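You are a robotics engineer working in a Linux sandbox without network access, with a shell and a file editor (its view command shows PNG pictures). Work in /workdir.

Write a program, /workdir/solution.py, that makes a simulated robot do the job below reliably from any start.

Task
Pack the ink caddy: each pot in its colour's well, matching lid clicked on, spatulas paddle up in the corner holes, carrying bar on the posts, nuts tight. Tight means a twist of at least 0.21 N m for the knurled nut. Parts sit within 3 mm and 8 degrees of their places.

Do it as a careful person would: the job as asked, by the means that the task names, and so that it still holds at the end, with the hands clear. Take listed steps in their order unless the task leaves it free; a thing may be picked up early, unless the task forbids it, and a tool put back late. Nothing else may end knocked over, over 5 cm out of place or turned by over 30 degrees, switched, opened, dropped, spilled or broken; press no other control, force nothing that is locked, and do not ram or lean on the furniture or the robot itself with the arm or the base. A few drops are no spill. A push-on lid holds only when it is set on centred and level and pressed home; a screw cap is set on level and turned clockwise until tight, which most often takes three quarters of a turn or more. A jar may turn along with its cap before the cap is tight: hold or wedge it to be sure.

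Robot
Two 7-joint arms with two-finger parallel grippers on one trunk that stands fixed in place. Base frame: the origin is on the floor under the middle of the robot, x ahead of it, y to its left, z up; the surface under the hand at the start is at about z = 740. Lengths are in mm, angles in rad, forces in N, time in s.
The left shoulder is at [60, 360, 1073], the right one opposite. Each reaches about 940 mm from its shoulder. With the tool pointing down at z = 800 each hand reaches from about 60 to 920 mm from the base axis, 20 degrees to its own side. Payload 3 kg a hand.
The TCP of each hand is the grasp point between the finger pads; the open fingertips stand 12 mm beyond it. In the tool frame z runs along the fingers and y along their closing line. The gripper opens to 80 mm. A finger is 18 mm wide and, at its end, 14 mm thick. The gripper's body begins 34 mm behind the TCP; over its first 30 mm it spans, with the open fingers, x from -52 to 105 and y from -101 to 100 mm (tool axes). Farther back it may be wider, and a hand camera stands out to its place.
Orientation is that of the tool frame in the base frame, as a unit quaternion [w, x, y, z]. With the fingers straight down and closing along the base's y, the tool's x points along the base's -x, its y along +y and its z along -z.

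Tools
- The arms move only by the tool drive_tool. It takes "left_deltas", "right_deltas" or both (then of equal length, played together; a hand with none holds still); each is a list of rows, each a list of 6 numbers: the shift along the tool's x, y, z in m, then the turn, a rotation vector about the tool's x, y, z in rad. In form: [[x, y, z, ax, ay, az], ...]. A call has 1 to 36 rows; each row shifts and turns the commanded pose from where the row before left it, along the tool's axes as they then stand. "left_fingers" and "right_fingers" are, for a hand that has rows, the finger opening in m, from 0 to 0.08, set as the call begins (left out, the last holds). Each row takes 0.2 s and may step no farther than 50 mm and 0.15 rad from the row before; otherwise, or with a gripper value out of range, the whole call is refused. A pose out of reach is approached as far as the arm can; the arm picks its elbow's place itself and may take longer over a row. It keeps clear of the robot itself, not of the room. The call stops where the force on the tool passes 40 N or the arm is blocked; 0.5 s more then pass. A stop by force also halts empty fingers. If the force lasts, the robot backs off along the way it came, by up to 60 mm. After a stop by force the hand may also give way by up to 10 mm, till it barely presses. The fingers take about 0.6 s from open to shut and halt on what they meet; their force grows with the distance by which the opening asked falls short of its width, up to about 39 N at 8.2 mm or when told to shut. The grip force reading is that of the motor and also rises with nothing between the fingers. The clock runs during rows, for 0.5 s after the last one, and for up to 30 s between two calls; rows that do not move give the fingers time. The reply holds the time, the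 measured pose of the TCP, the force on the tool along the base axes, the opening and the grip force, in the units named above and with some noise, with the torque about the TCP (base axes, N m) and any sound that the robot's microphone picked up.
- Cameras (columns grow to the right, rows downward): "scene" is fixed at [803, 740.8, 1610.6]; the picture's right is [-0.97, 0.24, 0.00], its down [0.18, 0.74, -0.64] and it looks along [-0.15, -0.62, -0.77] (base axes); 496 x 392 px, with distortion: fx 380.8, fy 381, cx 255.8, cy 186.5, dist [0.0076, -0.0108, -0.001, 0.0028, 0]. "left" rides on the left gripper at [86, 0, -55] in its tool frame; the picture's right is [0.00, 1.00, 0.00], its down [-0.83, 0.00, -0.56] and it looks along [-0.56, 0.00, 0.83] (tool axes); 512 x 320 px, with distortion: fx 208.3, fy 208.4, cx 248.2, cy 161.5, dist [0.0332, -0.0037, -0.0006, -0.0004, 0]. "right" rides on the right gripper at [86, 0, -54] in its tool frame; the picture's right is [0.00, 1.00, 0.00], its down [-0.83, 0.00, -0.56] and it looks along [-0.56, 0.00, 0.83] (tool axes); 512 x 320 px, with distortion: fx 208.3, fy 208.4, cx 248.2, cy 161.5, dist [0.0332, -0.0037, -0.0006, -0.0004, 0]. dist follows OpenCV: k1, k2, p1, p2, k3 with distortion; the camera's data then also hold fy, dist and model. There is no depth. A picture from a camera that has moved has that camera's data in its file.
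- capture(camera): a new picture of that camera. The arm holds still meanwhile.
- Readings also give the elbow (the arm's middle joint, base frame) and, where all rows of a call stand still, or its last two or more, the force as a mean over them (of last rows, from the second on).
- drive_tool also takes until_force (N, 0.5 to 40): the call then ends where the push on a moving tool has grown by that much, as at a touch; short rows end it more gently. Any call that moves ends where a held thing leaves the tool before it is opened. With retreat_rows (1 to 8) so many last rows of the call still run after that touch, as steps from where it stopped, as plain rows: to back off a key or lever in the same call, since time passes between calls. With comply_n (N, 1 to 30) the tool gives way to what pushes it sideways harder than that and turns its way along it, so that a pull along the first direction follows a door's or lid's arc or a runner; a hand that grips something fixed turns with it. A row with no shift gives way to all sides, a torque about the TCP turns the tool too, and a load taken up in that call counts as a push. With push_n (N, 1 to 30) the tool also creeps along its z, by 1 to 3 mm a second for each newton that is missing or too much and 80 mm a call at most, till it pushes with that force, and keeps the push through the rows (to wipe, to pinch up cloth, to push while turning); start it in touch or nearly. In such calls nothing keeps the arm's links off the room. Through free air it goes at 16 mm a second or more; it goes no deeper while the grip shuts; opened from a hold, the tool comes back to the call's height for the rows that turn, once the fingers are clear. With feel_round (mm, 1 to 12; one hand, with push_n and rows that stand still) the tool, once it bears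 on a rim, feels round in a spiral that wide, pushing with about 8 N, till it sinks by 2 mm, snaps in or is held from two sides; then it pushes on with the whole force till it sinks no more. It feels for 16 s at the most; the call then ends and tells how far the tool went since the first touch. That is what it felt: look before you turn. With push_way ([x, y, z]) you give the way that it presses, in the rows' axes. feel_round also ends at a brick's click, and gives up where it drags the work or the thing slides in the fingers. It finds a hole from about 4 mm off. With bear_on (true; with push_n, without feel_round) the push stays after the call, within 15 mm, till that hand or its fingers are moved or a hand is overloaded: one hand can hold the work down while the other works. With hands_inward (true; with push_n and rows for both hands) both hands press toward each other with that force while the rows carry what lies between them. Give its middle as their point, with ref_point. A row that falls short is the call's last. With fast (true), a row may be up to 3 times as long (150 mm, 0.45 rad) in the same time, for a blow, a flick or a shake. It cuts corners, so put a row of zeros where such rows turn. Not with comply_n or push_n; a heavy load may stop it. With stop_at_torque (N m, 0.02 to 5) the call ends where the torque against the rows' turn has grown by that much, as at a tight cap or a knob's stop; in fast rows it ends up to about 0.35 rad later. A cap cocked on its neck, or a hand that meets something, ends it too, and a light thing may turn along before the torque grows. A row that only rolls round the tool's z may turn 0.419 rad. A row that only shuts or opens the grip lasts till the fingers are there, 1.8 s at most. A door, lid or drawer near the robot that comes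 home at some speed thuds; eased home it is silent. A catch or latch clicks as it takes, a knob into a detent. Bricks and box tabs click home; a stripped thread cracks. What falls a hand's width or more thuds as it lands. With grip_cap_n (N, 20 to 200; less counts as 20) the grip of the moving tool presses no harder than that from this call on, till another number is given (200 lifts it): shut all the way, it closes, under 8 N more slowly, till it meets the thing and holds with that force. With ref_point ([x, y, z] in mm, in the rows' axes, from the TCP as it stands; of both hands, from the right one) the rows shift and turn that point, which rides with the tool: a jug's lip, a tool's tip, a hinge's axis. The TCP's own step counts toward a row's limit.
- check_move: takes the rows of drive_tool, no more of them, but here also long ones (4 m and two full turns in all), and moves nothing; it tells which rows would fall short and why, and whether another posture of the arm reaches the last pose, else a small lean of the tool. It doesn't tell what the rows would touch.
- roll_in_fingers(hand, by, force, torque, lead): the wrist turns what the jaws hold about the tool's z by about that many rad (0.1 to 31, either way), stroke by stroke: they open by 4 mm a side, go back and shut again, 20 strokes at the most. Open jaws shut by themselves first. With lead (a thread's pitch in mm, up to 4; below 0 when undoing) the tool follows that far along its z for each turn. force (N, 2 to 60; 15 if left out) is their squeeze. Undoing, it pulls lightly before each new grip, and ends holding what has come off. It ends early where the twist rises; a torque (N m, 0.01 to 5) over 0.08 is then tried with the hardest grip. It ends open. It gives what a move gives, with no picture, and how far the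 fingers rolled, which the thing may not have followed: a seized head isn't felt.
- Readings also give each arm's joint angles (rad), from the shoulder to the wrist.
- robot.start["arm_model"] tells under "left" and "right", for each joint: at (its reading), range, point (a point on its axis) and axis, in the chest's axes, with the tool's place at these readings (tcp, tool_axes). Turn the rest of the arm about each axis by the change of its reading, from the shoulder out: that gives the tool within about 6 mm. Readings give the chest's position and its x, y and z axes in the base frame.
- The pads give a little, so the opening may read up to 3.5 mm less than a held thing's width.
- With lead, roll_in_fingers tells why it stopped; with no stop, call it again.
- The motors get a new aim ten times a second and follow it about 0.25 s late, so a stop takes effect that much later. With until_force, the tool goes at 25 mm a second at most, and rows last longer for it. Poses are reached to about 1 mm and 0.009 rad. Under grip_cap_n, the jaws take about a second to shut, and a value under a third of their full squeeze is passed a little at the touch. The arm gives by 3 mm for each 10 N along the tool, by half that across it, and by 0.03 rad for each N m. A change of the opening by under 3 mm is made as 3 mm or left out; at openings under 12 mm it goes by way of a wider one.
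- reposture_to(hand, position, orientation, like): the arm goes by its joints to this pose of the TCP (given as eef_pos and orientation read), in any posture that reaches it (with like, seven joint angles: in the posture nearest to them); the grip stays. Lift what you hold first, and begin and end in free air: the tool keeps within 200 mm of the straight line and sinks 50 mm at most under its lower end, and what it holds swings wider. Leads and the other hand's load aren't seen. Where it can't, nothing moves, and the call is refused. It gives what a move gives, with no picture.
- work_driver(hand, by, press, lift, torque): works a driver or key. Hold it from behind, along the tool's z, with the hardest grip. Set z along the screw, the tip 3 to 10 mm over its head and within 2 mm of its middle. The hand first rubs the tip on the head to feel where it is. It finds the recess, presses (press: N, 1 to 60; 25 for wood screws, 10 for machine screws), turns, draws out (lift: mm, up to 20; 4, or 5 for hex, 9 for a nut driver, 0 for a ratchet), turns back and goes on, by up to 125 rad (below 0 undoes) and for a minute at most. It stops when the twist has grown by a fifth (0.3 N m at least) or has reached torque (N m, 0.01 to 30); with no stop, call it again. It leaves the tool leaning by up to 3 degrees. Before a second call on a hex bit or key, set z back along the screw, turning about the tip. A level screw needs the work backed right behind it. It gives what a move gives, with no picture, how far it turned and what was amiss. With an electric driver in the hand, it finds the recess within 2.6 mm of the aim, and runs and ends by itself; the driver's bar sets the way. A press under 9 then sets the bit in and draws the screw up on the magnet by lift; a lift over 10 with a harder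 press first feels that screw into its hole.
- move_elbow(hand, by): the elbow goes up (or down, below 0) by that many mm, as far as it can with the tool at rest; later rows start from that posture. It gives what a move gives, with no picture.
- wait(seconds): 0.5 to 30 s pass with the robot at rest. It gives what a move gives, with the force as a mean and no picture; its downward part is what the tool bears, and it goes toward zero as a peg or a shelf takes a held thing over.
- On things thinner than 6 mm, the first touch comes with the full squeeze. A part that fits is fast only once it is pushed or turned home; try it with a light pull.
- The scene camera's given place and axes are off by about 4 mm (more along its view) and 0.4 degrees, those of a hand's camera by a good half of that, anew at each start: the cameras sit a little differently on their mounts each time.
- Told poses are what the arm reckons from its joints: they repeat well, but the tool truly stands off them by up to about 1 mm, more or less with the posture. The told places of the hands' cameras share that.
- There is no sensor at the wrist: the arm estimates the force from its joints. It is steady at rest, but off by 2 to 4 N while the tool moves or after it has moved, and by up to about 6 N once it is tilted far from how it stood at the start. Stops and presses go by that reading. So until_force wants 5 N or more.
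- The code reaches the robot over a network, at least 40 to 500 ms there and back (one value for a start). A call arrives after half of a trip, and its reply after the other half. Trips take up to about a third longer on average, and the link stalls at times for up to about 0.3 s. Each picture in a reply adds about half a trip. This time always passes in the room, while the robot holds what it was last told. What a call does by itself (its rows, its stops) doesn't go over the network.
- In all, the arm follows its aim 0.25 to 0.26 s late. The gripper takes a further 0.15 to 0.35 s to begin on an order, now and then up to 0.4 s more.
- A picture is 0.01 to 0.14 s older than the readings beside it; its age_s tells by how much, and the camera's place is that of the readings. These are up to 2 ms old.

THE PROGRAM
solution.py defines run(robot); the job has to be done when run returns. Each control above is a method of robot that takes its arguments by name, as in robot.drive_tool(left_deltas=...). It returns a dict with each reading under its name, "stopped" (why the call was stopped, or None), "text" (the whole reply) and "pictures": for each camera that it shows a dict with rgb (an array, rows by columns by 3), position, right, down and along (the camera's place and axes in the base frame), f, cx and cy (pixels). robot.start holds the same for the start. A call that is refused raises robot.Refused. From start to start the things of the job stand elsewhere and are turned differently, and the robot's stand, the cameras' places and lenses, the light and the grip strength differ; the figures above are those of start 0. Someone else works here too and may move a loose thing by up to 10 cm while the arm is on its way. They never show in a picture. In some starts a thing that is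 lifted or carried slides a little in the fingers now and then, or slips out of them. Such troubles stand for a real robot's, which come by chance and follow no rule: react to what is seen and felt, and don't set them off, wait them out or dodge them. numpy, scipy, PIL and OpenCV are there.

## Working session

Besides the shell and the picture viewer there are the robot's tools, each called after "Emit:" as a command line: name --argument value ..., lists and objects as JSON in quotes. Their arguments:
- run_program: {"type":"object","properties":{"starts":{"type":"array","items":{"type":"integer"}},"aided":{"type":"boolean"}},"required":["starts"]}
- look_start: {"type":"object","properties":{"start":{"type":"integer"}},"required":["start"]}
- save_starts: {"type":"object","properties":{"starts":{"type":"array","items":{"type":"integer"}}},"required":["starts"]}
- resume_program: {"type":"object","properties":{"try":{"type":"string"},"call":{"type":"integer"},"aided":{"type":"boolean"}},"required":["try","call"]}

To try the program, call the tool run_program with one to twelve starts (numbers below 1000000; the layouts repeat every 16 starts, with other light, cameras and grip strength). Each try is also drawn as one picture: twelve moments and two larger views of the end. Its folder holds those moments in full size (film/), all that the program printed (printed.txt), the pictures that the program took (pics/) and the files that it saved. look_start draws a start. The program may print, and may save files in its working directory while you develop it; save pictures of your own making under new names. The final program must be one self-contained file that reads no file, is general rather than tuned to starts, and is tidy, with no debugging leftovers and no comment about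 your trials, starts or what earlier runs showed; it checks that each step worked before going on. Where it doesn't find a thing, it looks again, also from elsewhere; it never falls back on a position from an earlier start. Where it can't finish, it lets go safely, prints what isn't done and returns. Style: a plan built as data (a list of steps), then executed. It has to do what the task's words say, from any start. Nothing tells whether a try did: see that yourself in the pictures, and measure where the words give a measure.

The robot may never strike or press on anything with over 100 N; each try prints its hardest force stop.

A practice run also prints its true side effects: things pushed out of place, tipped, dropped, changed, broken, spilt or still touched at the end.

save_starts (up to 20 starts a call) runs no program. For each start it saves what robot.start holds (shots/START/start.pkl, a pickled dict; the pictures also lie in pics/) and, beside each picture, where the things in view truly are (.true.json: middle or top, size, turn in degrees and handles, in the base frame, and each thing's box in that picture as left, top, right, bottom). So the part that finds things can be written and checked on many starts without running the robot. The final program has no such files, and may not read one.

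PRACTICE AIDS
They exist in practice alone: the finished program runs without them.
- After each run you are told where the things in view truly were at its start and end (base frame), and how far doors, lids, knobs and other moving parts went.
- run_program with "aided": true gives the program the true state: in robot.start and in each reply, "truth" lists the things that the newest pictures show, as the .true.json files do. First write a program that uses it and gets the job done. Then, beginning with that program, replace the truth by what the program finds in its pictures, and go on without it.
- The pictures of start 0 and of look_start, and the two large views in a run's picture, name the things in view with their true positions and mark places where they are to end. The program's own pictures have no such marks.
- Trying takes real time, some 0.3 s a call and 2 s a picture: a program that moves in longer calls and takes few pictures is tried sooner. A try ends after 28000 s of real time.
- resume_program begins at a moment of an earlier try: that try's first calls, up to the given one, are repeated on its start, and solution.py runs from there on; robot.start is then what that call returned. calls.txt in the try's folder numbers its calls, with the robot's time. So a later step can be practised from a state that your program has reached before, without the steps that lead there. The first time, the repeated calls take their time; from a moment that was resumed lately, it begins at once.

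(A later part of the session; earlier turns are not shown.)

```bash
cd /workdir && cat src/c_sight.py
```

```text
# ---------------------------------------------------------------- the things and where they are

# A hold's middle is given with the thing turned by one of the yaws, so that x leads away from the
# camera and y is the closing line; the TCP stays above that middle by the lift.
Hold = namedtuple("Hold", "cost middle yaws width lift")
# sure: the support from which a fit counts; tilts: how it may be tilted when it is put aside;
# rolls: how far the closing line may be askew. Yaws, tilts and rolls are in degrees.
Kind = namedtuple("Kind", "name shape holds round sure tilts rolls",
                  defaults=[(0, 8, -8, 16, -16, 30, -30), (0,)])
ALL_ROUND = range(0, 360, 10)
POTS = Kind("pot", POT, (Hold(0, (0, 0, 41), ALL_ROUND, 48, 0),), True, 0.36)
LIDS = Kind("lid", LID, (Hold(0, (0, 0, 6.5), ALL_ROUND, 54, 8),), True, 0.42)
NUTS = Kind("nut", NUT, (Hold(0, (0, 0, 10.5), ALL_ROUND, 29, 4.5),), True, 0.38)
SPATULAS = Kind("spatula", SPATULA, (
    *(Hold(0, (0, 0, 97), (yaw,), 4 if yaw % 180 else 18, 5) for yaw in range(0, 360, 90)),
    *(Hold(15, (0, 0, 56), (yaw,), 12, 6) for yaw in range(0, 360, 30))), False, 0.28, (90, -90))
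BARS = Kind("carrying bar", BAR, tuple(
    Hold(abs(x + 62) / 4, (x, 0, 5.5), (yaw,), 24, 8.9)
    for x in (-62, -78, -124, 0) for yaw in (90, 270)), False, 0.45,
    (0, 7, -7, 14, -14, 20, -20), (0, 9, -9, 14, -14, 19, -19))
COLOURS = {"red": (155, 45, 42), "yellow": (170, 135, 22), "blue": (50, 72, 130),
           "green": (42, 100, 54), "black": (38, 36, 35), "pink": (165, 85, 115)}
PAINT = {POTS: [Shape().ring(14, 49), Shape().ring(24, 28, face=0, wall=True)],
         LIDS: [Shape().ring(16, 13), Shape().ring(16, 6, face=-1)]}
WELL_PAINT = [Shape().ring(28.2, DECK)]
CELL = 4.0


def tumbles(yaw_step, tilt_step, bases=((0, 0, 0),), tilts=180):
    """Rows of turns, each of which tips a thing over step by step in one direction."""
    return [[upright(0, 0, 0, yaw * DEG) @ pose(turn=(0, tilt * DEG, 0)) @ pose(turn=np.multiply(base, DEG))
             for tilt in np.arange(-tilts, tilts, tilt_step)]
            for base in bases for yaw in range(0, 180, yaw_step)]


TUMBLES = {POTS: tumbles(15, 15), LIDS: tumbles(20, 10, tilts=90), NUTS: tumbles(30, 22.5),
           SPATULAS: tumbles(6, 6), BARS: tumbles(3, 3, [(0, 0, 90)], 45)}


class Thing:
    """Something on the table. Its pose is None as long as it has to be looked for."""

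    halo = 1.0

    def __init__(self, shape, frame=None, kind=None, colour=None):
        self.shape, self.pose, self.kind, self.colour = shape, frame, kind, colour
        self.packed, self.last_seen = False, None

    def __str__(self):
        return " ".join(filter(None, (self.colour, self.kind.name)))

    def lose(self):
        self.last_seen, self.pose, self.packed = middle_of(self.shape, self.pose), None, False

    def distance(self, points):
        return self.shape.distance(apply(inverse(self.pose), points))


def middle_of(shape, frame):
    points = apply(frame, shape.edges[:, 0])
    return (points.max(axis=0) + points.min(axis=0)) / 2


def lowest(shape, frame):
    return apply(frame, shape.edges[:, 0])[:, 2].min()


def settled(shape, frame, at, floor):
    """The shape, turned as in the frame, with its middle over a place and its foot on a floor."""
    return pose((*(at - middle_of(shape, frame)[:2]), floor - lowest(shape, frame))) @ frame


def untwisted(frame):
    """A round thing's pose without a turn about its own axis, and upright if it nearly is."""
    if tilt_of(frame) < 0.08:
        return pose(frame[:3, 3])
    return upright(*frame[:3, 3], np.arctan2(frame[1, 2], frame[0, 2])) @ pose(turn=(0, tilt_of(frame), 0))


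def nearest_views(views, at, count=4):
    ends = np.array([at, at + 20 * UP])
    return sorted((view for view in views if view.shows(ends).all()),
                  key=lambda view: norm(view.eye - at))[:count]


def tint(rgb):
    """The hue as a vector that is short for grey, and that gloss changes little."""
    chroma = rgb - np.mean(rgb)
    return chroma / (norm(chroma) + 0.1 * np.mean(rgb) + 4)


def colour_misfit(names, views, frame, paint):
    """How unlike each named colour the painted rings of a thing look."""
    misfits = []
    for ring in paint:
        points = apply(frame, ring.edges[:, 0])
        normals = ring.edges[:, 2:].sum(axis=1) @ frame[:3, :3].T
        samples = []
        for view in nearest_views(views, points.mean(axis=0), 5):
            seen = view.shows(points) & ((normals * unit(view.eye - points)).sum(axis=1) > 0.3)
            if seen.sum() > 2:
                samples.append(np.median(view.sample(view.rgb, view.pixels(points[seen])), axis=0))
        if samples:
            shade = tint(np.median(samples, axis=0))
            misfits.append([norm(shade - tint(np.array(COLOURS[name]))) for name in names])
    return np.mean(misfits, axis=0) if misfits else np.ones(len(names))


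def find_caddy(view, middle, half, yaws):
    guess = Chart([view], middle, half, 3).match(CADDY.top(), BOARD_Z, yaws=yaws)[0][0]
    return fit(CADDY, guess, [view], (6, 6, 4, 0.01, 0.01, 0.04), reaches=(6, 4, 3, 2, 1.5, 1.5))


def calibrate(views, caddy):
    """How a hand's camera sits on its mount, and the caddy's pose, from views of the caddy."""
    sights = []
    for view in views:
        found = find_caddy(view, caddy[:2, 3], (200, 200), [yaw_of(caddy)])
        if found.support > 0.4 and apart(found.pose, caddy) < 20:
            points = view.outline(CADDY, found.pose)[0]
            sights.append((view, apply(inverse(found.pose), points), view.pixels(points)))
    if len(sights) < 3:
        raise Trouble("the caddy is not seen from enough sides")

    def poses(x):
        return pose(3 * x[:3], 0.005 * x[3:6]), caddy @ upright(*(x[6:] * (30, 30, 0.3, 0.05)))

    def misses(x):
        mount, frame = poses(x)
        parts = [x]
        for view, points, pixels in sights:
            view.set_mount(mount)
            miss = view.pixels(apply(frame, points)) - pixels
            parts.append(8 * miss.ravel() / np.sqrt(len(points)))
        return np.hstack(parts)

    solution = least_squares(misses, np.zeros(10))
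    if solution.cost > 40:
        raise Trouble("the views of the caddy disagree")
    return poses(solution.x)


class Bench:
    """What is known of the table: the board, the caddy, the fixtures and the loose things."""

    def __init__(self):
        self.board, self.caddy, self.fixtures = Thing(BOARD), Thing(CADDY), []
        self.things = [Thing(kind.shape, None, kind, colour) for kind in (POTS, LIDS) for colour in COLOURS]
        self.things += [Thing(kind.shape, None, kind) for kind in [BARS] + 2 * [NUTS] + 4 * [SPATULAS]]

    def all_of(self, kind):
        return [thing for thing in self.things if thing.kind is kind]

    def missing(self):
        return [thing for thing in self.things if thing.pose is None]

    def around(self, at, radius, but=None):
        """The caddy, fixtures and things that come within about the radius of a place."""
        return [thing for thing in [self.caddy] + self.fixtures + self.things
                if thing is not but and thing.pose is not None
                and thing.distance(np.array([[at[0], at[1], thing.pose[2, 3]]]))[0] < radius]

    def floor_gap(self, points):
        return np.minimum(self.board.distance(points), points[..., 2] - TABLE_Z)

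    def floors(self, at):
        """The heights on which something at this place can stand."""
        outside = (np.abs(apply(inverse(self.board.pose), (*at[:2], 0))[:2]) - BOARD_HALF).max()
        return [z for z, possible in ((BOARD_Z, outside < 8), (TABLE_Z, outside > -8)) if possible]

    def clearance(self, points, but=None):
        """For each set of points, the room to the nearest thing."""
        flat = points.reshape(-1, 3)
        middle, span = (flat.max(axis=0) + flat.min(axis=0)) / 2, norm(np.ptp(flat, axis=0)[:2]) / 2
        room = np.full(points.shape[:-2], 20.0)
        for thing in self.around(middle, span + 20, but):
            room = np.minimum(room, thing.distance(points).min(axis=-1))
        return room

    def move_caddy(self, frame):
        for thing in self.things:
            if thing.packed:
                thing.pose = frame @ inverse(self.caddy.pose) @ thing.pose
        self.caddy.pose = frame

    def measure_caddy(self, view):
        """Updates the caddy from one picture; returns whether it is seen near where it was."""
        others = self.around(self.caddy.pose[:3, 3], 260, self.caddy)
        for shifts in (lattice((0, 1), (0, 1), (0, 1)), lattice((15, 2.5), (15, 2.5), (0, 1))):
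            guess = upright(*self.caddy.pose[:2, 3], BOARD_Z, yaw_of(self.caddy.pose))
            guess = search(CADDY, [guess], shifts, [view], others)[0]
            found = fit(CADDY, guess, [view], (2, 2, 0.5, 0.001, 0.001, 0.01), others)
            if found.support > 0.4 and found.count > 40:
                self.move_caddy(found.pose)
                return True
        return False

    def measure(self, thing, guesses, views, span=5.0):
        """The best fit of a thing that rests near one of the guesses."""
        kind, at = thing.kind, middle_of(thing.shape, guesses[0])
        views = nearest_views(views, at)
        others = self.around(at, 90, thing)
        fits = []
        for guess in search(kind.shape, guesses, lattice((span, 1.25), (span, 1.25), (0, 1)), views, others,
                            count=1 + len(guesses) // 12):
            sway = 0.15 if tilt_of(guess) > 0.1 else 0.004
            leeway = (2, 2, 0.4, sway, sway, {SPATULAS: 0.3, BARS: 0.03}.get(kind, sway))
            foot = guess[:3, 3] if tilt_of(guess) < 0.1 else middle_of(kind.shape, guess)
            fits.append(fit(kind.shape, guess, views, leeway, others, pose(foot)))
        best = max(fits, key=lambda found: found.support)
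        return best._replace(pose=untwisted(best.pose)) if kind.round else best

    def candidates(self, kind, chart):
        """Groups of poses, each for one place that may hold a thing of this kind."""
        if kind in (POTS, LIDS, BARS):
            yaws = np.arange(0, 180, 2) * DEG if kind is BARS else [0.0]
            for z in (BOARD_Z, TABLE_Z) + (BOARD_Z + 8,) * (kind is BARS):
                for frame, score in chart.match(kind.shape.top(), z, 14, yaws):
                    if score > 0.45 and (kind is BARS or z in self.floors(frame[:2, 3])):
                        yield [frame]
            return
        for at in chart.ochre_spots(BOARD_Z + 8, 14, 30):
            if kind is SPATULAS:
                yield [upright(*at, BOARD_Z, yaw * DEG) for yaw in range(0, 180, 30)]
            else:
                turns = [upright(0, 0, 0, yaw * DEG) @ pose(turn=(0, tilt * DEG, 0))
                         for tilt in (0, 25, 45, 90, 180) for yaw in range(0, 360 if tilt % 180 else 1, 30)]
                yield [settled(NUT, turn, at, z) for z in self.floors(at) for turn in turns]

    def relief(self, spots):
        """The heights of the table, or of what is known to stand on it, at places in a list."""
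        heights = np.full(len(spots), TABLE_Z)
        for thing in [self.board] + self.around(spots.mean(axis=0), 2000):
            corners = apply(thing.pose, thing.shape.edges[:, 0])
            low, high = corners.min(axis=0), corners.max(axis=0)
            near = ((spots > low) & (spots < high))[:, :2].all(axis=1)
            levels = np.arange(high[2], low[2], -2)
            points = spots[near, None] * (1, 1, 0) + levels[:, None] * UP
            inside = thing.distance(points) < 0.5
            for bore in thing.shape.bores:
                inside &= bore.distance(apply(inverse(thing.pose), points)) > -0.5
            heights[near] = np.maximum(heights[near], (inside * levels).max(axis=1))
        return heights

    def resting_poses(self, kind, at, half):
        """For each turn of a thing: its pose at the place, and the shifts after which it could rest."""
        corners = kind.shape.edges[:, 0] - middle_of(kind.shape, np.eye(4))
        margin, count = int(norm(corners, axis=1).max() / CELL) + 2, 2 * int(half / CELL) + 1
        far = (margin + count // 2) * CELL
        shifts = lattice((far, CELL), (far, CELL), (0, 1))
        side = count + 2 * margin
        relief = minimum_filter(self.relief(at + shifts).reshape(side, side), 2) - at[2]
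        shifts = shifts.reshape(side, side, 3)[margin:-margin, margin:-margin]
        for turns in TUMBLES[kind]:
            heights = np.full((len(turns), count, count), -np.inf)
            for height, turn in zip(heights, turns):
                for x, y, z in apply(turn, corners):
                    row, column = margin + round(y / CELL), margin + round(x / CELL)
                    np.maximum(height, relief[row:row + count, column:column + count] - z, out=height)
            stable = heights <= minimum_filter(heights, (3, 1, 1), mode="wrap")
            for height, turn, where in zip(heights, turns, stable):
                if where.any():
                    frame = pose(at) @ turn @ pose(-middle_of(kind.shape, np.eye(4)))
                    yield frame, shifts[where] + height[where][:, None] * UP

    def refine(self, thing, guess, views):
        """The fit of a thing near a guess, however it may be tilted."""
        at = middle_of(thing.shape, guess)
        others = self.around(at, 160, thing)
        guess = search(thing.shape, [guess], lattice((3, 1.5), (3, 1.5), (4.5, 1.5)), views, others)[0]
        found = fit(thing.shape, guess, views, (2, 2, 2, 0.15, 0.15, 0.15), others, pose(at),
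                    reaches=(4, 4, 3, 2, 1.5, 1.5))
        return self.merit(thing, found, views)

    def merit(self, thing, found, views):
        """A fit's support, less what speaks against it: its colour, no room, standing on its head."""
        points = apply(found.pose, thing.shape.edges[:, 0])
        sunk = self.floor_gap(points) < -4
        for other in self.around(points.mean(axis=0), 160, thing):
            inside = other.distance(points) < -2
            for bore in other.shape.bores:
                inside &= bore.distance(apply(inverse(other.pose), points)) > 2
            sunk |= inside
        merit = found.support - sunk.mean() - 0.04 * (tilt_of(found.pose) > 135 * DEG)
        if thing.colour:
            merit -= max(colour_misfit([thing.colour], views, found.pose, PAINT[thing.kind])[0] - 0.45, 0)
        return found._replace(support=merit)

    def rummage(self, thing, views, at, half=130):
        """Fits of a thing that lies anyhow and on anything around a place, the best first."""
        ranked, guesses = [], []
        for frame, shifts in self.resting_poses(thing.kind, at, half):
            scores = sweep(thing.shape, frame, shifts, views)
            ranked += [(scores[i], pose(shifts[i]) @ frame) for i in np.argsort(-scores)[:8]]
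        for _, frame in sorted(ranked, key=lambda entry: -entry[0]):
            at = middle_of(thing.shape, frame)
            near = [other for other, there in guesses if norm(at - there) < 12]
            if len(guesses) < 24 and len(near) < 3 and all(norm((frame - other)[:3, 2]) > 0.4 for other in near):
                guesses.append((frame, at))
        fits = [self.refine(thing, frame, views) for frame, _ in guesses]
        return sorted(fits, key=lambda found: -found.support)

    def is_vacant(self, shape, frame):
        at = middle_of(shape, frame)
        return all(thing in self.fixtures and shape is not NUT or thing.distance(at[None])[0] > 6
                   and thing.distance(np.array([[*at[:2], thing.pose[2, 3] + 6]]))[0] > 6
                   for thing in self.around(at, 30))

    def spot(self, kind, chart):
        """Gives the missing things of a kind the poses that the chart shows for them."""
        missing = [thing for thing in self.all_of(kind) if thing.pose is None]
        fits = [self.measure(missing[0], group, chart.views, 7.5)
                for group in self.candidates(kind, chart) if self.is_vacant(kind.shape, group[0])]
        frames = []
        for found in sorted(fits, key=lambda found: -found.support):
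            if found.support > kind.sure and all(apart(found.pose, frame) > 22 for frame in frames):
                frames.append(found.pose)
        frames = frames[:len(missing)]
        costs = np.zeros((len(frames), len(missing)))
        if kind in PAINT:
            for row, frame in zip(costs, frames):
                row += colour_misfit([thing.colour for thing in missing], chart.views, frame, PAINT[kind])
        for row, column in zip(*linear_sum_assignment(costs)):
            if costs[row, column] < 0.6:
                missing[column].pose = frames[row]
                self.note_fixtures(missing[column])

    def note_fixtures(self, thing):
        """Adds the stand that a spatula is found in, or the rests under the bar."""
        frame = upright(*thing.pose[:2, 3], BOARD_Z, yaw_of(thing.pose))
        found = []
        if thing.kind is SPATULAS and tilt_of(thing.pose) < 0.2:
            found = [Thing(STAND, frame)]
        if thing.kind is BARS and abs(thing.pose[2, 3] - BOARD_Z - 8) < 3:
            found = [Thing(REST, frame @ pose((0, y, 0))) for y in (-96, 96)]
        self.fixtures += [new for new in found if all(apart(new.pose, old.pose) > 8 for old in self.fixtures)]

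    def check(self, views, at, radius, but=None):
        """Measures the loose things that these pictures show near a place, or marks them lost."""
        for thing in self.around(at, radius, but):
            if thing.kind and not thing.packed:
                middle = middle_of(thing.shape, thing.pose)
                others = self.around(middle, 90, thing)
                clear = [view for view in views if norm(view.eye - middle) < 380
                         and view.shows(apply(thing.pose, thing.shape.top()[:, 0]), others).mean() > 0.7]
                if clear:
                    found = self.measure(thing, [thing.pose], clear)
                    if found.support > 0.8 * thing.kind.sure:
                        thing.pose = found.pose
                    elif found.count:
                        thing.lose()

    def take_stock(self, views, middle, half):
        chart = Chart(views, middle[:2], half)
        for kind in (POTS, LIDS, BARS, SPATULAS, NUTS):
            if any(thing.kind is kind for thing in self.missing()):
                self.spot(kind, chart)
```

```bash
cd /workdir && cat src/d_job.py
```

```text
# ---------------------------------------------------------------- the work

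# frame: where a thing is to stand, on the caddy, on a pot or else in the base frame; entry: how far
# above that it begins to engage; turns: the ways it may be turned there, each with its cost;
# coaxial: whether the tool has to be on the thing's axis.
Place = namedtuple("Place", "on frame entry turns coaxial", defaults=[False])
Grasp = namedtuple("Grasp", "cost arm way tool")
Step = namedtuple("Step", "stage action thing place")

ANY_WAY = [(0, upright(0, 0, 0, yaw * DEG)) for yaw in range(0, 360, 10)]
LENGTHWISE = ANY_WAY[::18]
LENGTHWISE_FIRST = LENGTHWISE + [(30, turn) for _, turn in ANY_WAY]
PLAY, LOOK_HEIGHT, HOVER = 9, 65, 12
MOST_LEAN, MOST_LIFT, FLOOR_GAP = 56 * DEG, 9.6, 2.4
LID_SEAT, NUT_SEAT = 42.5, SHOULDER + 11
NUT_PITCH = 1.25


def lean_of(tool):
    return tilt_of(tool @ FINGERS_DOWN)


class Packer:
    """Finds the things and does the steps of the job."""

    def __init__(self, robot):
        self.robot, self.bench = robot, Bench()
        self.arms = [Arm(robot, side) for side in ("right", "left")]
        self.held, self.grip, self.width = None, None, 0
        self.wells = {}

    # ------------------------------------------------------------ looking

    def use(self, arm):
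        for other in self.arms:
            if other is not arm:
                other.park()
        self.arm = arm

    def look_at(self, target, twist, distance):
        self.arm.travel(self.arm.viewpoint(target, twist * DEG * self.arm.outward, distance),
                        within=10, opening=80)
        return self.arm.look()

    def locate_caddy(self):
        """Looks for the caddy in the first pictures, then from above the table."""
        def views():
            yield [View(picture) for picture in self.robot.start["pictures"].values()]
            for arm in self.arms:
                self.use(arm)
                yield [self.look_at((x, 150 * arm.outward, TABLE_Z), 45, 350) for x in (480, 720)]

        for group in views():
            found = max((find_caddy(view, (650, 0), (450, 650), np.arange(0, 360, 4) * DEG)
                         for view in group), key=lambda found: found.support * (found.count > 300))
            if found.support > 0.5:
                return upright(*found.pose[:2, 3], BOARD_Z, yaw_of(found.pose))
        raise Trouble("the caddy is not found")

    def calibrate_arm(self):
        """Calibrates the arm's camera on the caddy; returns the pictures that this took."""
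        bench, arm = self.bench, self.arm
        for twists in ((135, 45, -45, -135), (-120, -40, 40, 120)):
            target = bench.caddy.pose[:3, 3] + (0, 30 * arm.outward, DECK)
            views, lenses = [], []
            for twist, distance in zip(twists, (190, 150, 190, 150)):
                views.append(self.look_at(target, twist, distance))
                lenses.append(inverse(arm.tool) @ views[-1].told)
            try:
                arm.mount, bench.caddy.pose = calibrate(views, bench.caddy.pose)
            except Trouble:
                found = find_caddy(views[-2], target[:2], (300, 350), np.arange(0, 360, 4) * DEG)
                bench.caddy.pose = upright(*found.pose[:2, 3], BOARD_Z, yaw_of(found.pose))
                continue
            arm.lens = np.mean(lenses, axis=0)
            for view in views:
                view.set_mount(arm.mount)
            return views
        raise Trouble(f"the {arm.side} camera cannot be calibrated")

    def side_views(self, twists=(-60, 45, 120)):
        """Pictures of the arm's side of the board and of the table in front of it."""
        middle, side = self.bench.caddy.pose[:3, 3], self.arm.outward
        targets = ((0, 320 * side, 20), (0, 320 * side, 20), (-190, 100 * side, 10))
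        return [self.look_at(middle + target, twist, 240) for target, twist in zip(targets, twists)]

    def survey(self):
        bench, views = self.bench, []
        bench.caddy.pose = self.locate_caddy()
        for arm in self.arms:
            self.use(arm)
            views += self.calibrate_arm() + self.side_views()
        middle = bench.caddy.pose[:3, 3]
        guess = Chart(views, middle[:2], (450, 650), 3).match(
            BOARD.top(), TABLE_Z, yaws=np.arange(-30, 31) * DEG)[0][0]
        board = fit(BOARD, guess, views, (5, 5, 0, 0, 0, 0.02), reaches=(6, 4, 2, 2))
        if board.support < 0.3:
            raise Trouble("the board is not found")
        bench.board.pose = board.pose
        misfits = [colour_misfit(COLOURS, views, bench.caddy.pose @ pose((*well, 0)), WELL_PAINT)
                   for well in WELLS]
        self.wells = {list(COLOURS)[index]: well
                      for well, index in zip(WELLS, linear_sum_assignment(misfits)[1])}
        bench.take_stock(views, middle - (50, 0, 0), (320, 560))
        self.hunt()

    def look_round(self, at, twists, distance):
        """Pictures of a place from the sides that an arm can reach."""
        if norm((at - self.arm.shoulder)[:2]) > 800:
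            self.use(min(self.arms, key=lambda arm: norm(at - arm.shoulder)))
        arm = self.arm
        twists = sorted(twists, reverse=bool(arm.twist(arm.tool) * arm.outward > 0))
        return [self.look_at(at, twist, distance) for twist in twists
                if arm.spare_reach(arm.viewpoint(at, twist * DEG * arm.outward, distance)) > -5]

    def pin_down(self, thing, fits):
        """Takes a closer look at the best of the fits, and adopts what that bears out."""
        at = middle_of(thing.shape, fits[0].pose)
        views = self.look_round(at, (-50, 45, 135), max(110, TRAVEL_Z - at[2]))
        fits = [self.bench.refine(thing, found.pose, views) for found in fits[:6]
                if views and norm(middle_of(thing.shape, found.pose) - at) < 40]
        best = max(fits, key=lambda found: found.support, default=None)
        if best and best.support > thing.kind.sure + 0.08:
            thing.pose = untwisted(best.pose) if thing.kind.round else best.pose
            self.bench.note_fixtures(thing)

    def hunt(self):
        """Looks for what is missing: where it was last seen, then ever farther from there."""
        bench, visited = self.bench, []
        tiles = list(apply(bench.board.pose, lattice((220, 220), (480, 240), (0, 1))))
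        while bench.missing():
            wanted = bench.missing()[0]
            first = self.arm.tool[:3, 3] if wanted.last_seen is None else wanted.last_seen
            spots = [spot for spot in [first] + sorted(tiles, key=lambda tile: norm(tile - first))
                     if all(norm((spot - old)[:2]) > 40 for old in visited)]
            if not spots:
                raise Impasse(f"the {wanted} is not found")
            at = np.append(spots[0][:2], BOARD_Z + 20)
            visited.append(at)
            views = self.look_round(at, (-100, 0, 100), 220)
            bench.check(views, at, 200)
            for thing in bench.missing() if views else []:
                fits = bench.rummage(thing, views, at)
                if fits[0].support > thing.kind.sure:
                    self.pin_down(thing, fits)

    def measure_grip(self, view):
        """Finds from a picture how the held thing sits in the fingers, and whether it has slid."""
        tool, thing = self.arm.tool, self.held
        others = self.bench.around(tool[:3, 3], 60, thing)
        still = fit(thing.shape, tool @ self.grip, [view], (0.5, 0.3, 0.4, 0.005, 0.008, 0.02), others, tool)
        swung = [tool @ pose(turn=(0, angle * DEG, 0)) @ self.grip for angle in range(-36, 37, 3)]
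        shifts = lattice((9, 1), (0, 1), (12, 1)) @ tool[:3, :3].T
        slid = [fit(thing.shape, start, [view], (1, 0.3, 1.5, 0.01, 0.04, 0.02), others, tool)
                for start in search(thing.shape, swung, shifts, [view], others, count=3)]
        best = max([still] + slid, key=lambda found: found.support + 0.1 * (found is still))
        if best.support > thing.kind.sure:
            self.grip = inverse(tool) @ best.pose

    # ------------------------------------------------------------ choosing how to hold things

    def rate(self, arm, tools, width, thing):
        """What each tool pose costs in lean, turn, reach and room; infinite where it won't do."""
        costs = np.full(len(tools), np.inf)
        spare = np.array([arm.spare_reach(tool) for tool in tools])
        usable = np.flatnonzero(spare > 0)
        if len(usable):
            hand = hand_points(width + PLAY)
            points = np.array([apply(tools[i], hand) for i in usable])
            room, gap = self.bench.clearance(points, thing), self.bench.floor_gap(points).min(axis=1)
            twists = np.array([arm.twist(tools[i]) for i in usable]) - arm.twist(arm.tool)
            leans = np.array([lean_of(tools[i]) for i in usable])
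            cost = ((0.4 * leans + 0.02 * abs(twists)) / DEG + 3 * (9 - room).clip(0)
                    + 5 * (FLOOR_GAP - gap).clip(0) + 0.15 * (25 - spare[usable]).clip(0))
            costs[usable] = np.where((room > 2) & (gap > 1), cost, np.inf)
        return costs

    def grasp_tool(self, thing, hold, yaw, lean, roll):
        """The tool's pose for a hold, as much higher as the floor calls for and the pads allow."""
        tool = thing.pose @ upright(0, 0, 0, yaw * DEG) @ tool_pose(hold.middle, 0, lean * DEG, roll * DEG)
        finger = finger_points(hold.width + PLAY)
        fingers = apply(tool, np.vstack([finger, finger * (1, -1, 1)]))
        lifts = np.linspace(hold.lift, MOST_LIFT, 12)[:, None] * unit(UP - tool[2, 1] * tool[:3, 1])
        gaps = self.bench.floor_gap(fingers + lifts[:, None]).min(axis=1)
        return pose(lifts[np.minimum(gaps, FLOOR_GAP).argmax()]) @ tool

    def grasps(self, thing):
        """The ways in which the arms can grip a thing, the cheapest first."""
        kind, found = thing.kind, []
        for hold, lean, roll in product(kind.holds, range(-176, 180, 8), kind.rolls):
            hand = tool_pose(hold.middle, 0, lean * DEG, roll * DEG)
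            hands = {yaw: upright(0, 0, 0, yaw * DEG) @ hand for yaw in hold.yaws}
            ways = [(hold, yaw, lean, roll) for yaw in hands if lean_of(thing.pose @ hands[yaw]) < MOST_LEAN]
            if ways and kind.shape.distance(apply(hands[hold.yaws[0]], HAND_BODY)).min() > 4:
                tools = [self.grasp_tool(thing, *way) for way in ways]
                for arm in self.arms:
                    costs = self.rate(arm, tools, hold.width, thing) + hold.cost + 5 * (arm is not self.arm)
                    found.append(Grasp(costs.min(), arm, ways[costs.argmin()], tools[costs.argmin()]))
        return sorted((grasp for grasp in found if np.isfinite(grasp.cost)), key=lambda grasp: grasp.cost)

    @staticmethod
    def grip_from(tool, thing, way):
        """How a thing sits in the fingers once they have shut on it and centred it."""
        hold, yaw = way[:2]
        grip = inverse(tool) @ thing.pose @ upright(0, 0, 0, yaw * DEG * thing.kind.round)
        return pose((0, -apply(grip, hold.middle[2] * UP)[1], 0)) @ grip

    @staticmethod
    def goal(thing, place, turn):
        frame = place.frame if place.on is None else place.on.pose @ place.frame
        if tilt_of(turn) < 0.01:
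            return frame @ turn
        return settled(thing.shape, frame @ turn, frame[:2, 3], frame[2, 3])

    def placing(self, arm, thing, grip, width, place):
        """The cost of setting a thing down, and the best turn for that."""
        back = inverse(grip)
        options = [(extra, turn) for extra, turn in place.turns if lean_of(turn @ back) < MOST_LEAN]
        askew = norm(grip[:2, 3]) > 1.7 or max(lean_of(back), tilt_of(thing.pose)) > 3.5 * DEG
        if not options or place.coaxial and askew:
            return np.inf, None
        extras, turns = zip(*options)
        costs = self.rate(arm, [self.goal(thing, place, turn) @ back for turn in turns], width, thing) + extras
        return costs.min(), turns[costs.argmin()]

    def choose(self, thing, grasps, places):
        """The best of the grasps to take a thing to one of the places, and that place; or None."""
        least, best = np.inf, None
        for (rank, place), grasp in product(enumerate(places), grasps):
            cost = grasp.cost + 2 * rank
            if cost < least:
                grip = self.grip_from(grasp.tool, thing, grasp.way)
                cost += self.placing(grasp.arm, thing, grip, grasp.way[0].width, place)[0]
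            if cost < least:
                least, best = cost, (grasp, place)
        return best

    def free_places(self, thing):
        """Roomy places for a thing on the board or just before it, the handiest first."""
        bench, kind, ranked = self.bench, thing.kind, []
        tilts = kind.tilts + (90, -90) * (kind.round and bool(tilt_of(thing.pose) > 120 * DEG))
        turns = [(abs(tilt) * (0.2 + kind.round), turn @ pose(turn=(0, tilt * DEG, 0)))
                 for tilt in tilts for _, turn in (LENGTHWISE if kind is BARS else ANY_WAY[::2])]
        wanted = 45.0 if kind.round else 100.0
        yaw = wrap(yaw_of(bench.board.pose), np.pi)
        foot = apply(upright(0, 0, 0, yaw), (POT if kind is SPATULAS else kind.shape).edges[:, 0]) * (1, 1, 0)
        shifts = lattice((330, 15), (420, 15), (0, 1))
        spots = apply(upright(*bench.board.pose[:3, 3], yaw), shifts[shifts[:, 0] < BOARD_HALF[0]])
        spots = spots[[all(norm((spot - arm.shoulder)[:2]) < 780 for arm in self.arms) for spot in spots]]
        points = spots[:, None] + foot[::3]
        outside = (np.abs(apply(inverse(bench.board.pose), points)[..., :2]) - BOARD_HALF).max(axis=-1)
        for z, fits in ((BOARD_Z, outside.max(axis=1) < -8), (TABLE_Z, outside.min(axis=1) > 35)):
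            room = np.full(fits.sum(), wanted)
            for other in bench.around(bench.board.pose[:3, 3], 900, thing):
                room = np.minimum(room, other.distance(points[fits] + (BOARD_HEIGHT + 3) * UP).min(axis=1))
            ranked += [(norm(spot[:2] - thing.pose[:2, 3]) + 360 * (1 - free / wanted), upright(*spot[:2], z, yaw))
                       for spot, free in zip(spots[fits], room) if free > wanted / 3]
        ranked.sort(key=lambda entry: entry[0])
        return [Place(None, frame, 0, turns) for _, frame in ranked[:40:5]]

    # ------------------------------------------------------------ picking and placing

    def approach(self, thing, grasp):
        """Brings a hand over a thing and looks; returns the grasp if all is still as planned."""
        bench, width = self.bench, grasp.way[0].width
        self.use(grasp.arm)
        self.arm.travel(raised(grasp.tool, LOOK_HEIGHT), opening=width + PLAY + 12)
        view = self.arm.look()
        found = bench.measure(thing, [thing.pose], [view], 7.5)
        if found.support < 0.8 * thing.kind.sure:
            thing.lose()
            return None
        thing.pose = found.pose
        bench.check([view], grasp.tool[:3, 3], 150, thing)
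        tool = self.grasp_tool(thing, *grasp.way)
        if apart(tool, grasp.tool) > 12 or norm(turn_of(inverse(tool) @ grasp.tool)) > 0.4 or bench.missing():
            return None
        return grasp._replace(tool=tool) if np.isfinite(self.rate(self.arm, [tool], width, thing)[0]) else None

    def holds(self):
        return abs(self.arm.opening - self.width + 1) < 3.5 and not self.arm.emptied

    def pick(self, thing, grasp):
        arm, self.width = self.arm, grasp.way[0].width
        arm.move(raised(grasp.tool, LOOK_HEIGHT - 15), opening=self.width + PLAY)
        arm.lower(arm.tool[2, 3] - grasp.tool[2, 3])
        if arm.tool[2, 3] > grasp.tool[2, 3] + 3:
            raise Trouble(f"the hand met something above the {thing}")
        arm.shut()
        if not self.holds():
            thing.lose()
            raise Trouble(f"the fingers missed the {thing}")
        self.held, self.grip = thing, self.grip_from(arm.tool, thing, grasp.way)
        thing.packed = False

    def carry(self, goal):
        """Takes the held thing to the goal, as high as what lies on the way calls for."""
        arm, thing, bench = self.arm, self.held, self.bench
        load = np.vstack([apply(self.grip, thing.shape.edges[:, 0]), hand_points(self.width)[::2]])
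        count = 3 + int(apart(arm.tool, goal) / 14 + 8 * norm(turn_of(inverse(arm.tool) @ goal))
                        + 8 * abs(arm.twist(goal) - arm.twist(arm.tool)))
        height = max(arm.tool[2, 3] + 15, goal[2, 3])
        for tool in arm.between(arm.tool, goal, np.linspace(0, 1, count)):
            points = apply(tool, load) - tool[2, 3] * UP
            while min(bench.clearance(points + height * UP, thing), bench.floor_gap(points + height * UP).min()) < 11:
                height += 4
        arm.travel(goal, height, step=36)

    def aim(self, place, turn):
        """Looks and corrects until the held thing hangs right over its place."""
        arm, thing = self.arm, self.held
        for _ in range(4):
            view = arm.look()
            self.measure_grip(view)
            thing.pose = arm.tool @ self.grip
            if place.on and not self.bench.measure_caddy(view):
                raise Trouble("the caddy is not where it was")
            cost, turn = self.placing(arm, thing, self.grip, self.width, place._replace(turns=[(0, turn)]))
            if not np.isfinite(cost):
                raise Trouble(f"the {thing} has shifted too far in the fingers")
            hover = raised(self.goal(thing, place, turn) @ inverse(self.grip), place.entry + HOVER)
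            change = inverse(arm.tool) @ hover
            arm.move(hover, step=20)
            if norm(change[:3, 3]) < 5 and norm(turn_of(change)) < 0.05:
                return
        raise Trouble(f"the {thing} does not keep still in the fingers")

    def insert(self, place):
        """Carries the held thing to a place and lowers it until it bears there; returns its pose."""
        arm, thing = self.arm, self.held
        cost, turn = self.placing(arm, thing, self.grip, self.width, place)
        if not np.isfinite(cost):
            raise Trouble(f"the {thing} cannot be set down as it is held")
        self.carry(raised(self.goal(thing, place, turn) @ inverse(self.grip), place.entry + HOVER))
        allowed = min(place.entry / 2, 5) if place.on else 8

        def gap():
            return (arm.tool @ self.grip)[2, 3] - goal[2, 3]

        for radius in (0, 0, 3, 5) if place.on else (0, 0):
            self.aim(place, turn)
            goal, hover = self.goal(thing, place, turn), arm.tool
            touched = arm.lower(place.entry + HOVER + 8, step=3)
            if radius and gap() > allowed:
                arm.feel_round(radius)
            if not self.holds():
                raise Trouble(f"the {thing} has slipped out of the fingers")
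            if place.on and abs(gap()) > 1.5:
                self.measure_grip(arm.look())
            if touched and gap() < allowed:
                return goal
            arm.move(raised(arm.tool, hover[2, 3] - arm.tool[2, 3]), step=20)
        raise Trouble(f"the {thing} does not go into its place")

    def let_go(self, frame):
        thing, self.held = self.held, None
        thing.pose = frame
        self.arm.drive(opening=max(self.width + PLAY, self.arm.opening))
        self.arm.move(raised(self.arm.tool, LOOK_HEIGHT), within=15, step=25)

    def confirm(self, thing, place):
        """Looks whether a thing that was let go stands as it should."""
        bench, view = self.bench, self.arm.look()
        thing.packed = place.on is not None
        if thing.packed:
            bench.measure_caddy(view)
        goal = thing.pose
        guesses = [goal]
        if not thing.packed and tilt_of(goal) < 45 * DEG:
            guesses = [upright(*place.frame[:3, 3], yaw_of(goal))]
        found = bench.measure(thing, guesses, [view], 2.5 if thing.packed else 12.5)
        if found.support < (0.7 if thing.packed else 1) * thing.kind.sure:
            thing.lose()
            raise Trouble(f"the {thing} is not where it was let go")
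        thing.pose = found.pose
        if thing.packed and (norm(found.pose[:3, 3] - goal[:3, 3]) > 3 or tilt_of(found.pose) > 8 * DEG):
            thing.packed = False
            raise Trouble(f"the {thing} does not sit right")

    def set_down(self, place):
        thing = self.held
        self.let_go(self.insert(place))
        self.confirm(thing, place)

    def fetch(self, thing, place):
        """Gets a thing into a hand that can take it to the place, or to a free one if that is None.

        Where no grasp serves, it is first set down elsewhere. Returns the place.
        """
        for _ in range(6):
            self.hunt()
            grasps = self.grasps(thing)
            choice = self.choose(thing, grasps, [place] if place else [])
            choice = choice or self.choose(thing, grasps, self.free_places(thing))
            if not choice:
                raise Trouble(f"the {thing} cannot be gripped where it is")
            grasp, target = self.approach(thing, choice[0]), choice[1]
            if grasp:
                self.pick(thing, grasp)
                if place is None or target is place:
                    return target
                self.set_down(target)
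        raise Trouble(f"the {thing} cannot be fetched")

    def recover(self):
        """After trouble: frees the hand, setting down what it holds, and lifts it clear."""
        arm, thing = self.arm, self.held
        arm.drive()
        if thing and self.holds():
            thing.pose = arm.tool @ self.grip
            places = [place for place in self.free_places(thing)
                      if np.isfinite(self.placing(arm, thing, self.grip, self.width, place)[0])]
            for place in places[:3]:
                with suppress(Trouble):
                    if self.held and self.holds():
                        return self.set_down(place)
        if self.held:
            if self.holds():
                arm.lower(arm.tool[2, 3] - TABLE_Z)
            self.held, thing.pose = None, arm.tool @ self.grip
            thing.lose()
        arm.drive(opening=max(arm.opening, self.width) + 5)
        arm.drive(raised(arm.tool, max(0, TRAVEL_Z - arm.tool[2, 3])), step=25)

    # ------------------------------------------------------------ the steps

    def lay_aside(self, bar, _):
        """Moves the bar away from the caddy while the hand can still get at it."""
        self.hunt()
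        if self.bench.caddy.distance(apply(bar.pose, BAR.edges[:, 0])).min() < 90:
            self.seat(bar, None)

    def seat(self, thing, place):
        self.set_down(self.fetch(thing, place))

    def click_on(self, lid, place):
        """Sets a lid on its pot and presses it home with the shut fingers."""
        self.fetch(lid, place)
        arm = self.arm
        arm.clicked = False
        self.set_down(place)
        tips = apply(arm.tool, hand_points(0))
        tip = tips[tips[:, 2] < tips[:, 2].min() + 0.5].mean(axis=0)
        above = pose(apply(lid.pose, (0, 0, 19)) - tip) @ arm.tool
        for force in (30, 34):
            if not arm.clicked:
                arm.shut()
                arm.move(raised(above, 20), above)
                arm.lower(35, force, step=2)
                arm.drive(raised(arm.tool, 50), step=25)
        if not arm.clicked:
            lid.packed = False
            raise Trouble(f"the {lid} does not click on")

    def spin(self, seated, by, **options):
        """Rolls a nut on its stud; as the hand drifts in that, it is then centred anew."""
        arm = self.arm
        turned, stop = arm.roll(by, lead=np.copysign(NUT_PITCH, by), **options)
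        if arm.opening > self.width + 5:
            arm.move(tool_pose(seated[:3, 3] + 19 * UP, heading(arm.tool)), step=10)
        return turned, stop

    def screw_on(self, nut, place):
        """Sets a nut on its stud and turns it down until it is tight."""
        self.fetch(nut, place)
        seated = raised(self.insert(place), NUT_SEAT - place.frame[2, 3])
        total, stop = 0, ""
        for _ in range(14):
            if not stop:
                turned, stop = self.spin(seated, 2 * np.pi, force=15, torque=0.3)
                total += turned
        if "nothing" in stop:
            raise Trouble("the nut has come off its stud")
        if "torque" not in stop or total * NUT_PITCH / (2 * np.pi) < 5:
            for _ in range(10):
                self.spin(seated, -2 * np.pi, force=30, torque=0.5)
                if self.holds():
                    raise Trouble("the nut does not run down its stud")
            self.let_go(seated)
            raise Impasse("a nut is stuck on its stud")
        self.spin(seated, 0.8, force=60, torque=0.4)
        self.let_go(seated)
        try:
            self.confirm(nut, place)
        except Trouble as trouble:
            raise Impasse(trouble) from None

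    def plan(self):
        """The job as a list of steps."""
        bench, caddy = self.bench, self.bench.caddy
        bar = bench.all_of(BARS)[0]
        pairs = sorted(zip(bench.all_of(POTS), bench.all_of(LIDS)),
                       key=lambda pair: apply(caddy.pose, (*self.wells[pair[0].colour], 0))[1])

        def socket(at, foot, mouth, turns=ANY_WAY, coaxial=False):
            return Place(caddy, pose((*at, foot)), mouth - foot, turns, coaxial)

        def paired(kind, seats):
            things, spots = bench.all_of(kind), apply(caddy.pose, [(*seat, 0) for seat in seats])
            ways = [[0 if thing.pose is None else norm(thing.pose[:3, 3] - spot) ** 2 for thing in things]
                    for spot in spots]
            order = sorted(zip(*linear_sum_assignment(ways)), key=lambda pair: spots[pair[0], 1])
            return [(things[j], seats[i]) for i, j in order]

        return [
            Step(0, self.lay_aside, bar, None),
            *[Step(1, self.seat, pot, socket(self.wells[pot.colour], FLOOR, DECK)) for pot, _ in pairs],
            *[Step(2, self.click_on, lid, Place(pot, pose(LID_SEAT * UP), 8, ANY_WAY)) for pot, lid in pairs[::-1]],
            *[Step(3, self.seat, spatula, socket(hole, FLOOR, DECK, LENGTHWISE_FIRST))
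              for spatula, hole in paired(SPATULAS, HOLES)],
            Step(4, self.seat, bar, socket((0, 0), SHOULDER, STUD_TIP, LENGTHWISE)),
            *[Step(5, self.screw_on, nut, socket(post, STUD_TIP - 3, STUD_TIP, coaxial=True))
              for nut, post in paired(NUTS, POSTS)[::-1]],
        ]

    def attempt(self, step):
        """Tries a step twice; returns the trouble if it fails both times."""
        for _ in range(2):
            try:
                return step.action(step.thing, step.place)
            except Trouble as error:
                trouble = error
                self.recover()
        return trouble

    def execute(self, steps):
        """Does the steps stage by stage, coming back to those that failed."""
        for stage in sorted({step.stage for step in steps}):
            pending = [step for step in steps if step.stage == stage]
            for _ in range(3):
                troubles = [self.attempt(step) for step in pending]
                pending = [step for step, trouble in zip(pending, troubles) if trouble]
            if pending and pending[0].place:
                raise next(filter(None, troubles))


def run(robot):
    packer = Packer(robot)
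    try:
        packer.survey()
        packer.execute(packer.plan())
    except (Trouble, Impasse, robot.Refused) as trouble:
        print("Giving up:", trouble)
        packer.recover()
    packer.arm.drive(raised(packer.arm.tool, max(0, TRAVEL_Z + 80 - packer.arm.tool[2, 3])), opening=80)
    undone = [str(thing) for thing in packer.bench.things if not thing.packed]
    print("Not done: " + ", ".join(undone) if undone else "The caddy is packed.")
```

```bash
cd /workdir && ls; ls dev; cat dev/build.sh; cat dev/hook.py 2>/dev/null | head -150
```

```text
dev
pics
runs
shots
solution.py
src
src_010
src_011
start0
view
ba.py
base0.py
build.sh
cam.py
crop.py
drops.py
f.sh
he.pkl
hook.py
lab.py
mont.py
mounts.pkl
pics.py
replay.py
sect.py
shots.py
smoke.py
stats.py
t_b.py
t_bar.py
t_cad.py
t_cad2.py
t_cal.py
t_cmd.py
t_cmd2.py
t_coarse.py
t_dbg.py
t_det.py
t_det2.py
t_dims.py
t_dims2.py
t_och.py
t_plan.py
t_rum.py
t_sp.py
t_sp2.py
t_sp3.py
t_stock.py
tags.py
tr.sh
views.pkl
x_survey.py
#!/bin/bash
# build.sh [skip tuple | final] [drop chances]
cd /workdir
cat src/[a-z]_*.py > solution.py
if [ "$1" != final ]; then echo "SKIP = ${1:-()}; DROPS = ${2:-None}" >> solution.py; cat dev/hook.py >> solution.py; fi
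python3 -c "exec(open('solution.py').read())" && wc -l solution.py


# ======== development hooks
import pickle as _pickle, time as _time, traceback as _tb
np.set_printoptions(precision=1, suppress=True, linewidth=220)
_trace = []; REPLAY = False; _armed = [False, 0]; _cases = []; _dropped = set()
def _say(*a):
    _trace.append(' '.join(str(x) for x in a))
def _P(f):
    if f is None: return 'None'
    return f"[{f[0,3]:.1f} {f[1,3]:.1f} {f[2,3]:.1f} y{yaw_of(f)/DEG:.1f} t{tilt_of(f)/DEG:.1f}]"
class _Tap:
    def __init__(s, robot):
        s.robot = robot; s.start = robot.start; s.Refused = robot.Refused; s.log = [('start', {}, robot.start)]; s.t = robot.start['t']; s.t0 = _time.time()
    def __getattr__(s, name):
        def call(**kw):
            if name == 'drive_tool' and _armed[0] and 'until_force' not in kw:
                _armed[0] = False; h = 'left' if 'left_deltas' in kw else 'right'; rows = kw[h + '_deltas']; k = _rng.randint(min(1, len(rows) - 1), max(2, len(rows) - 1))
                if k: r = call(**{h + '_deltas': rows[:k]})
                if k and r['stopped']: return r
                r = call(**{h + '_deltas': (rows[k:k + 3] + [[0.] * 6])[:3], h + '_fingers': (_armed[1] + 4) / 1000})
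                _say('!! INDUCED DROP'); return {**r, 'stopped': 'the held thing left the tool', 'text': 'the held thing left the tool'}
            r = getattr(s.robot, name)(**kw); s.log.append((name, kw, r))
            if name != 'capture' and name != 'check_move':
                s.t = r['t']; h = kw.get('hand') or ('left' if 'left_deltas' in kw else 'right')
                extra = [l for l in r['text'].split('\n') if not l.startswith(('stops so far', 'left_', 'right_', 't:', 'chest', 'truth', 'left joints', 'right joints'))]
                opts = ' '.join(f"{k.split('_')[-1]}={v:.3g}" for k, v in kw.items() if 'deltas' not in k and k not in ('hand', 'push_way'))
                w, x, y, z = r[h + '_orientation']; T = pose(r[h + '_eef_pos'], Rotation.from_quat([x, y, z, w]).as_rotvec()) @ FINGERS_DOWN
                _say(f"    #{len(s.log)-1} t{r['t']:.0f} {h[0]} n{len(kw.get(h+'_deltas', []))} {_P(T)} F{r[h+'_contact_force']} o{r[h+'_opening']} {opts} {' '.join(extra).replace('; the commanded pose now lies on the row' + chr(39) + 's line, as far along as the tool got', '')[:260]}")
            else:
                _say(f"    #{len(s.log)-1} {name} {kw.get('camera', '')}")
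            return r
        return call
def _wrap(cls, name, before=None, after=None):
    f = getattr(cls, name)
    def g(self, *a, **k):
        if before: _say(before(self, *a, **k))
        r = f(self, *a, **k)
        if after: _say(after(self, r, *a, **k))
        return r
    setattr(cls, name, g)
_fit = fit; _fits = []
def fit(*a, **k):
    r = _fit(*a, **k); _fits.append(r); del _fits[:-5]; return r
def _init(self, *a):
    Exception.__init__(self, *a); _say('!! TROUBLE', *a)
Trouble.__init__ = _init
for _n in ('lay_aside', 'seat', 'click_on', 'screw_on'):
    _wrap(Packer, _n, before=lambda s, t, p, n=_n: f"== {n} {t} {_P(t.pose)}")
_wrap(Packer, 'hunt', before=lambda s: f"  hunt {[str(t) for t in s.bench.missing()]}", after=lambda s, r: f"  hunted {[str(t) for t in s.bench.missing()]}")
_wrap(Packer, 'recover', before=lambda s: "  recover")
_wrap(Packer, 'survey', after=lambda s, r: f"caddy {_P(s.bench.caddy.pose)} board {_P(s.bench.board.pose)} " + ' '.join(f"{t} {_P(t.pose)}" for t in s.bench.things))
_wrap(Packer, 'pick', before=lambda s, t, g: f"  pick {t} {g.arm.side} cost {g.cost:.1f} {g.way[0].middle} {g.way[1:]} {_P(g.tool @ FINGERS_DOWN)}")
_wrap(Packer, 'set_down', before=lambda s, p: f"  set_down {_P(p.frame)}")
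_wrap(Packer, 'insert', after=lambda s, r, p: f"  inserted d{(s.arm.tool @ s.grip)[:3,3] - r[:3,3]}")
_wrap(Packer, 'confirm', after=lambda s, r, t, p: f"  confirmed")
_mg = Packer.measure_grip
def _measure_grip(s, v):
    g = s.grip
    try: _mg(s, v)
    finally:
        d = s.grip @ inverse(g); _say(f"  grip {s.held} d{d[:3,3]} r{turn_of(d)/DEG} foot{s.grip[:3,3]} s", *[f"{f.support:.2f}" for f in _fits[-4:]], _fits[-1].count)
Packer.measure_grip = _measure_grip
_wrap(Bench, 'measure_caddy', after=lambda s, r, v: f"  caddy {r} {_P(_fits[-1].pose)} s{_fits[-1].support:.2f} n{_fits[-1].count}")
_ms = Bench.measure
def _measure(s, t, guesses, views, span=5.0):
    r = _ms(s, t, guesses, views, span)
    if t.pose is not None: _say(f"  measure {t} {_P(r.pose)} d{r.pose[:3,3] - guesses[0][:3,3]} s{r.support:.2f} n{r.count}")
    elif r.support > 0.7 * t.kind.sure: _say(f"  spot {t.kind.name} {_P(r.pose)} s{r.support:.2f} n{r.count}")
    return r
Bench.measure = _measure
_wrap(Thing, 'lose', before=lambda t: f"!! LOST {t} {_P(t.pose)}")
_look = Arm.look
def _look2(s):
    v = _look(s); v.i = len(_tap.log) - 1; return v
Arm.look = _look2
_rum = Bench.rummage
def _rummage(b, t, views, at):
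    r = _rum(b, t, views, at); m = middle_of(t.shape, r[0].pose)
    if not _cases or _cases[-1]['call'] != views[0].i:
        _cases.append(dict(call=views[0].i, at=at, views=[v.i for v in views], things=[(t.pose, t.packed, t.last_seen) for t in b.things], caddy=b.caddy.pose, board=b.board.pose, fixtures=[(len(f.shape.edges), f.pose) for f in b.fixtures]))
    _say(f"  rummage {t} #{views[0].i} at {at[:2]} mid {m} t{tilt_of(r[0].pose)/DEG:.0f}", *[f"{f.support:.2f}" for f in r[:3]], '| other', *[f"{f.support:.2f}" for f in r if norm(middle_of(t.shape, f.pose) - m) > 15][:1]); return r
Bench.rummage = _rummage
_ref = Bench.refine; _refs = []
def _refine(*a):
    _refs.append(_ref(*a)); return _refs[-1]
Bench.refine = _refine
_wrap(Packer, 'pin_down', before=lambda s, t, f: _refs.clear() or '  pin_down', after=lambda s, r, t, f: f"  pinned {t} {_P(t.pose)} " + ' '.join(f"{x.support:.2f}/t{tilt_of(x.pose)/DEG:.0f}" for x in _refs))
Impasse.__init__ = _init
if DROPS:
    _carry = Packer.carry
    def _carry2(s, goal):
        if id(s.held) not in _dropped and _rng.rand() < DROPS.get(s.held.kind.name, 0):
            _dropped.add(id(s.held)); _armed[:] = True, s.width
        _carry(s, goal)
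    Packer.carry = _carry2
    def _execute(s, steps):
        for step in steps:
            if step.thing in s.bench.things and (not step.place or step.place.on in s.bench.things + [s.bench.caddy]):
                try:
                    if s.attempt(step) and s.attempt(step): _say('!! FAILED', step.thing); print('failed', step.thing)
                except Impasse as e:
                    print(e); s.recover()
                    for t in s.bench.missing(): s.bench.things.remove(t)
    Packer.execute = _execute
if SKIP:
    _plan = Packer.plan
    Packer.plan = lambda s: [x for x in _plan(s) if x.stage not in SKIP]
_run = run
def run(robot):
    global _tap, _rng
    _tap = _Tap(robot); _rng = np.random.RandomState(int(robot.start['pictures']['scene']['rgb'].sum()) % 100000)
    try:
        _run(_tap)
    except Exception:
        _say(_tb.format_exc()); print(_tb.format_exc()[-500:])
    finally:
        print('real', round(_time.time() - _tap.t0), 'cpu', round(_time.process_time()), 'troubles', sum(l.startswith('!!') for l in _trace))
        if not REPLAY:
            open('trace.txt', 'w').write('\n'.join(_trace) + '\n')
            slim = [(n, kw, {**r, 'pictures': {c: {k: v for k, v in p.items() if k != 'rgb'} for c, p in r.get('pictures', {}).items()}}) for n, kw, r in _tap.log]
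            _pickle.dump(_cases, open('cases.pkl', 'wb')); _pickle.dump(slim, open('log.pkl', 'wb'))
```

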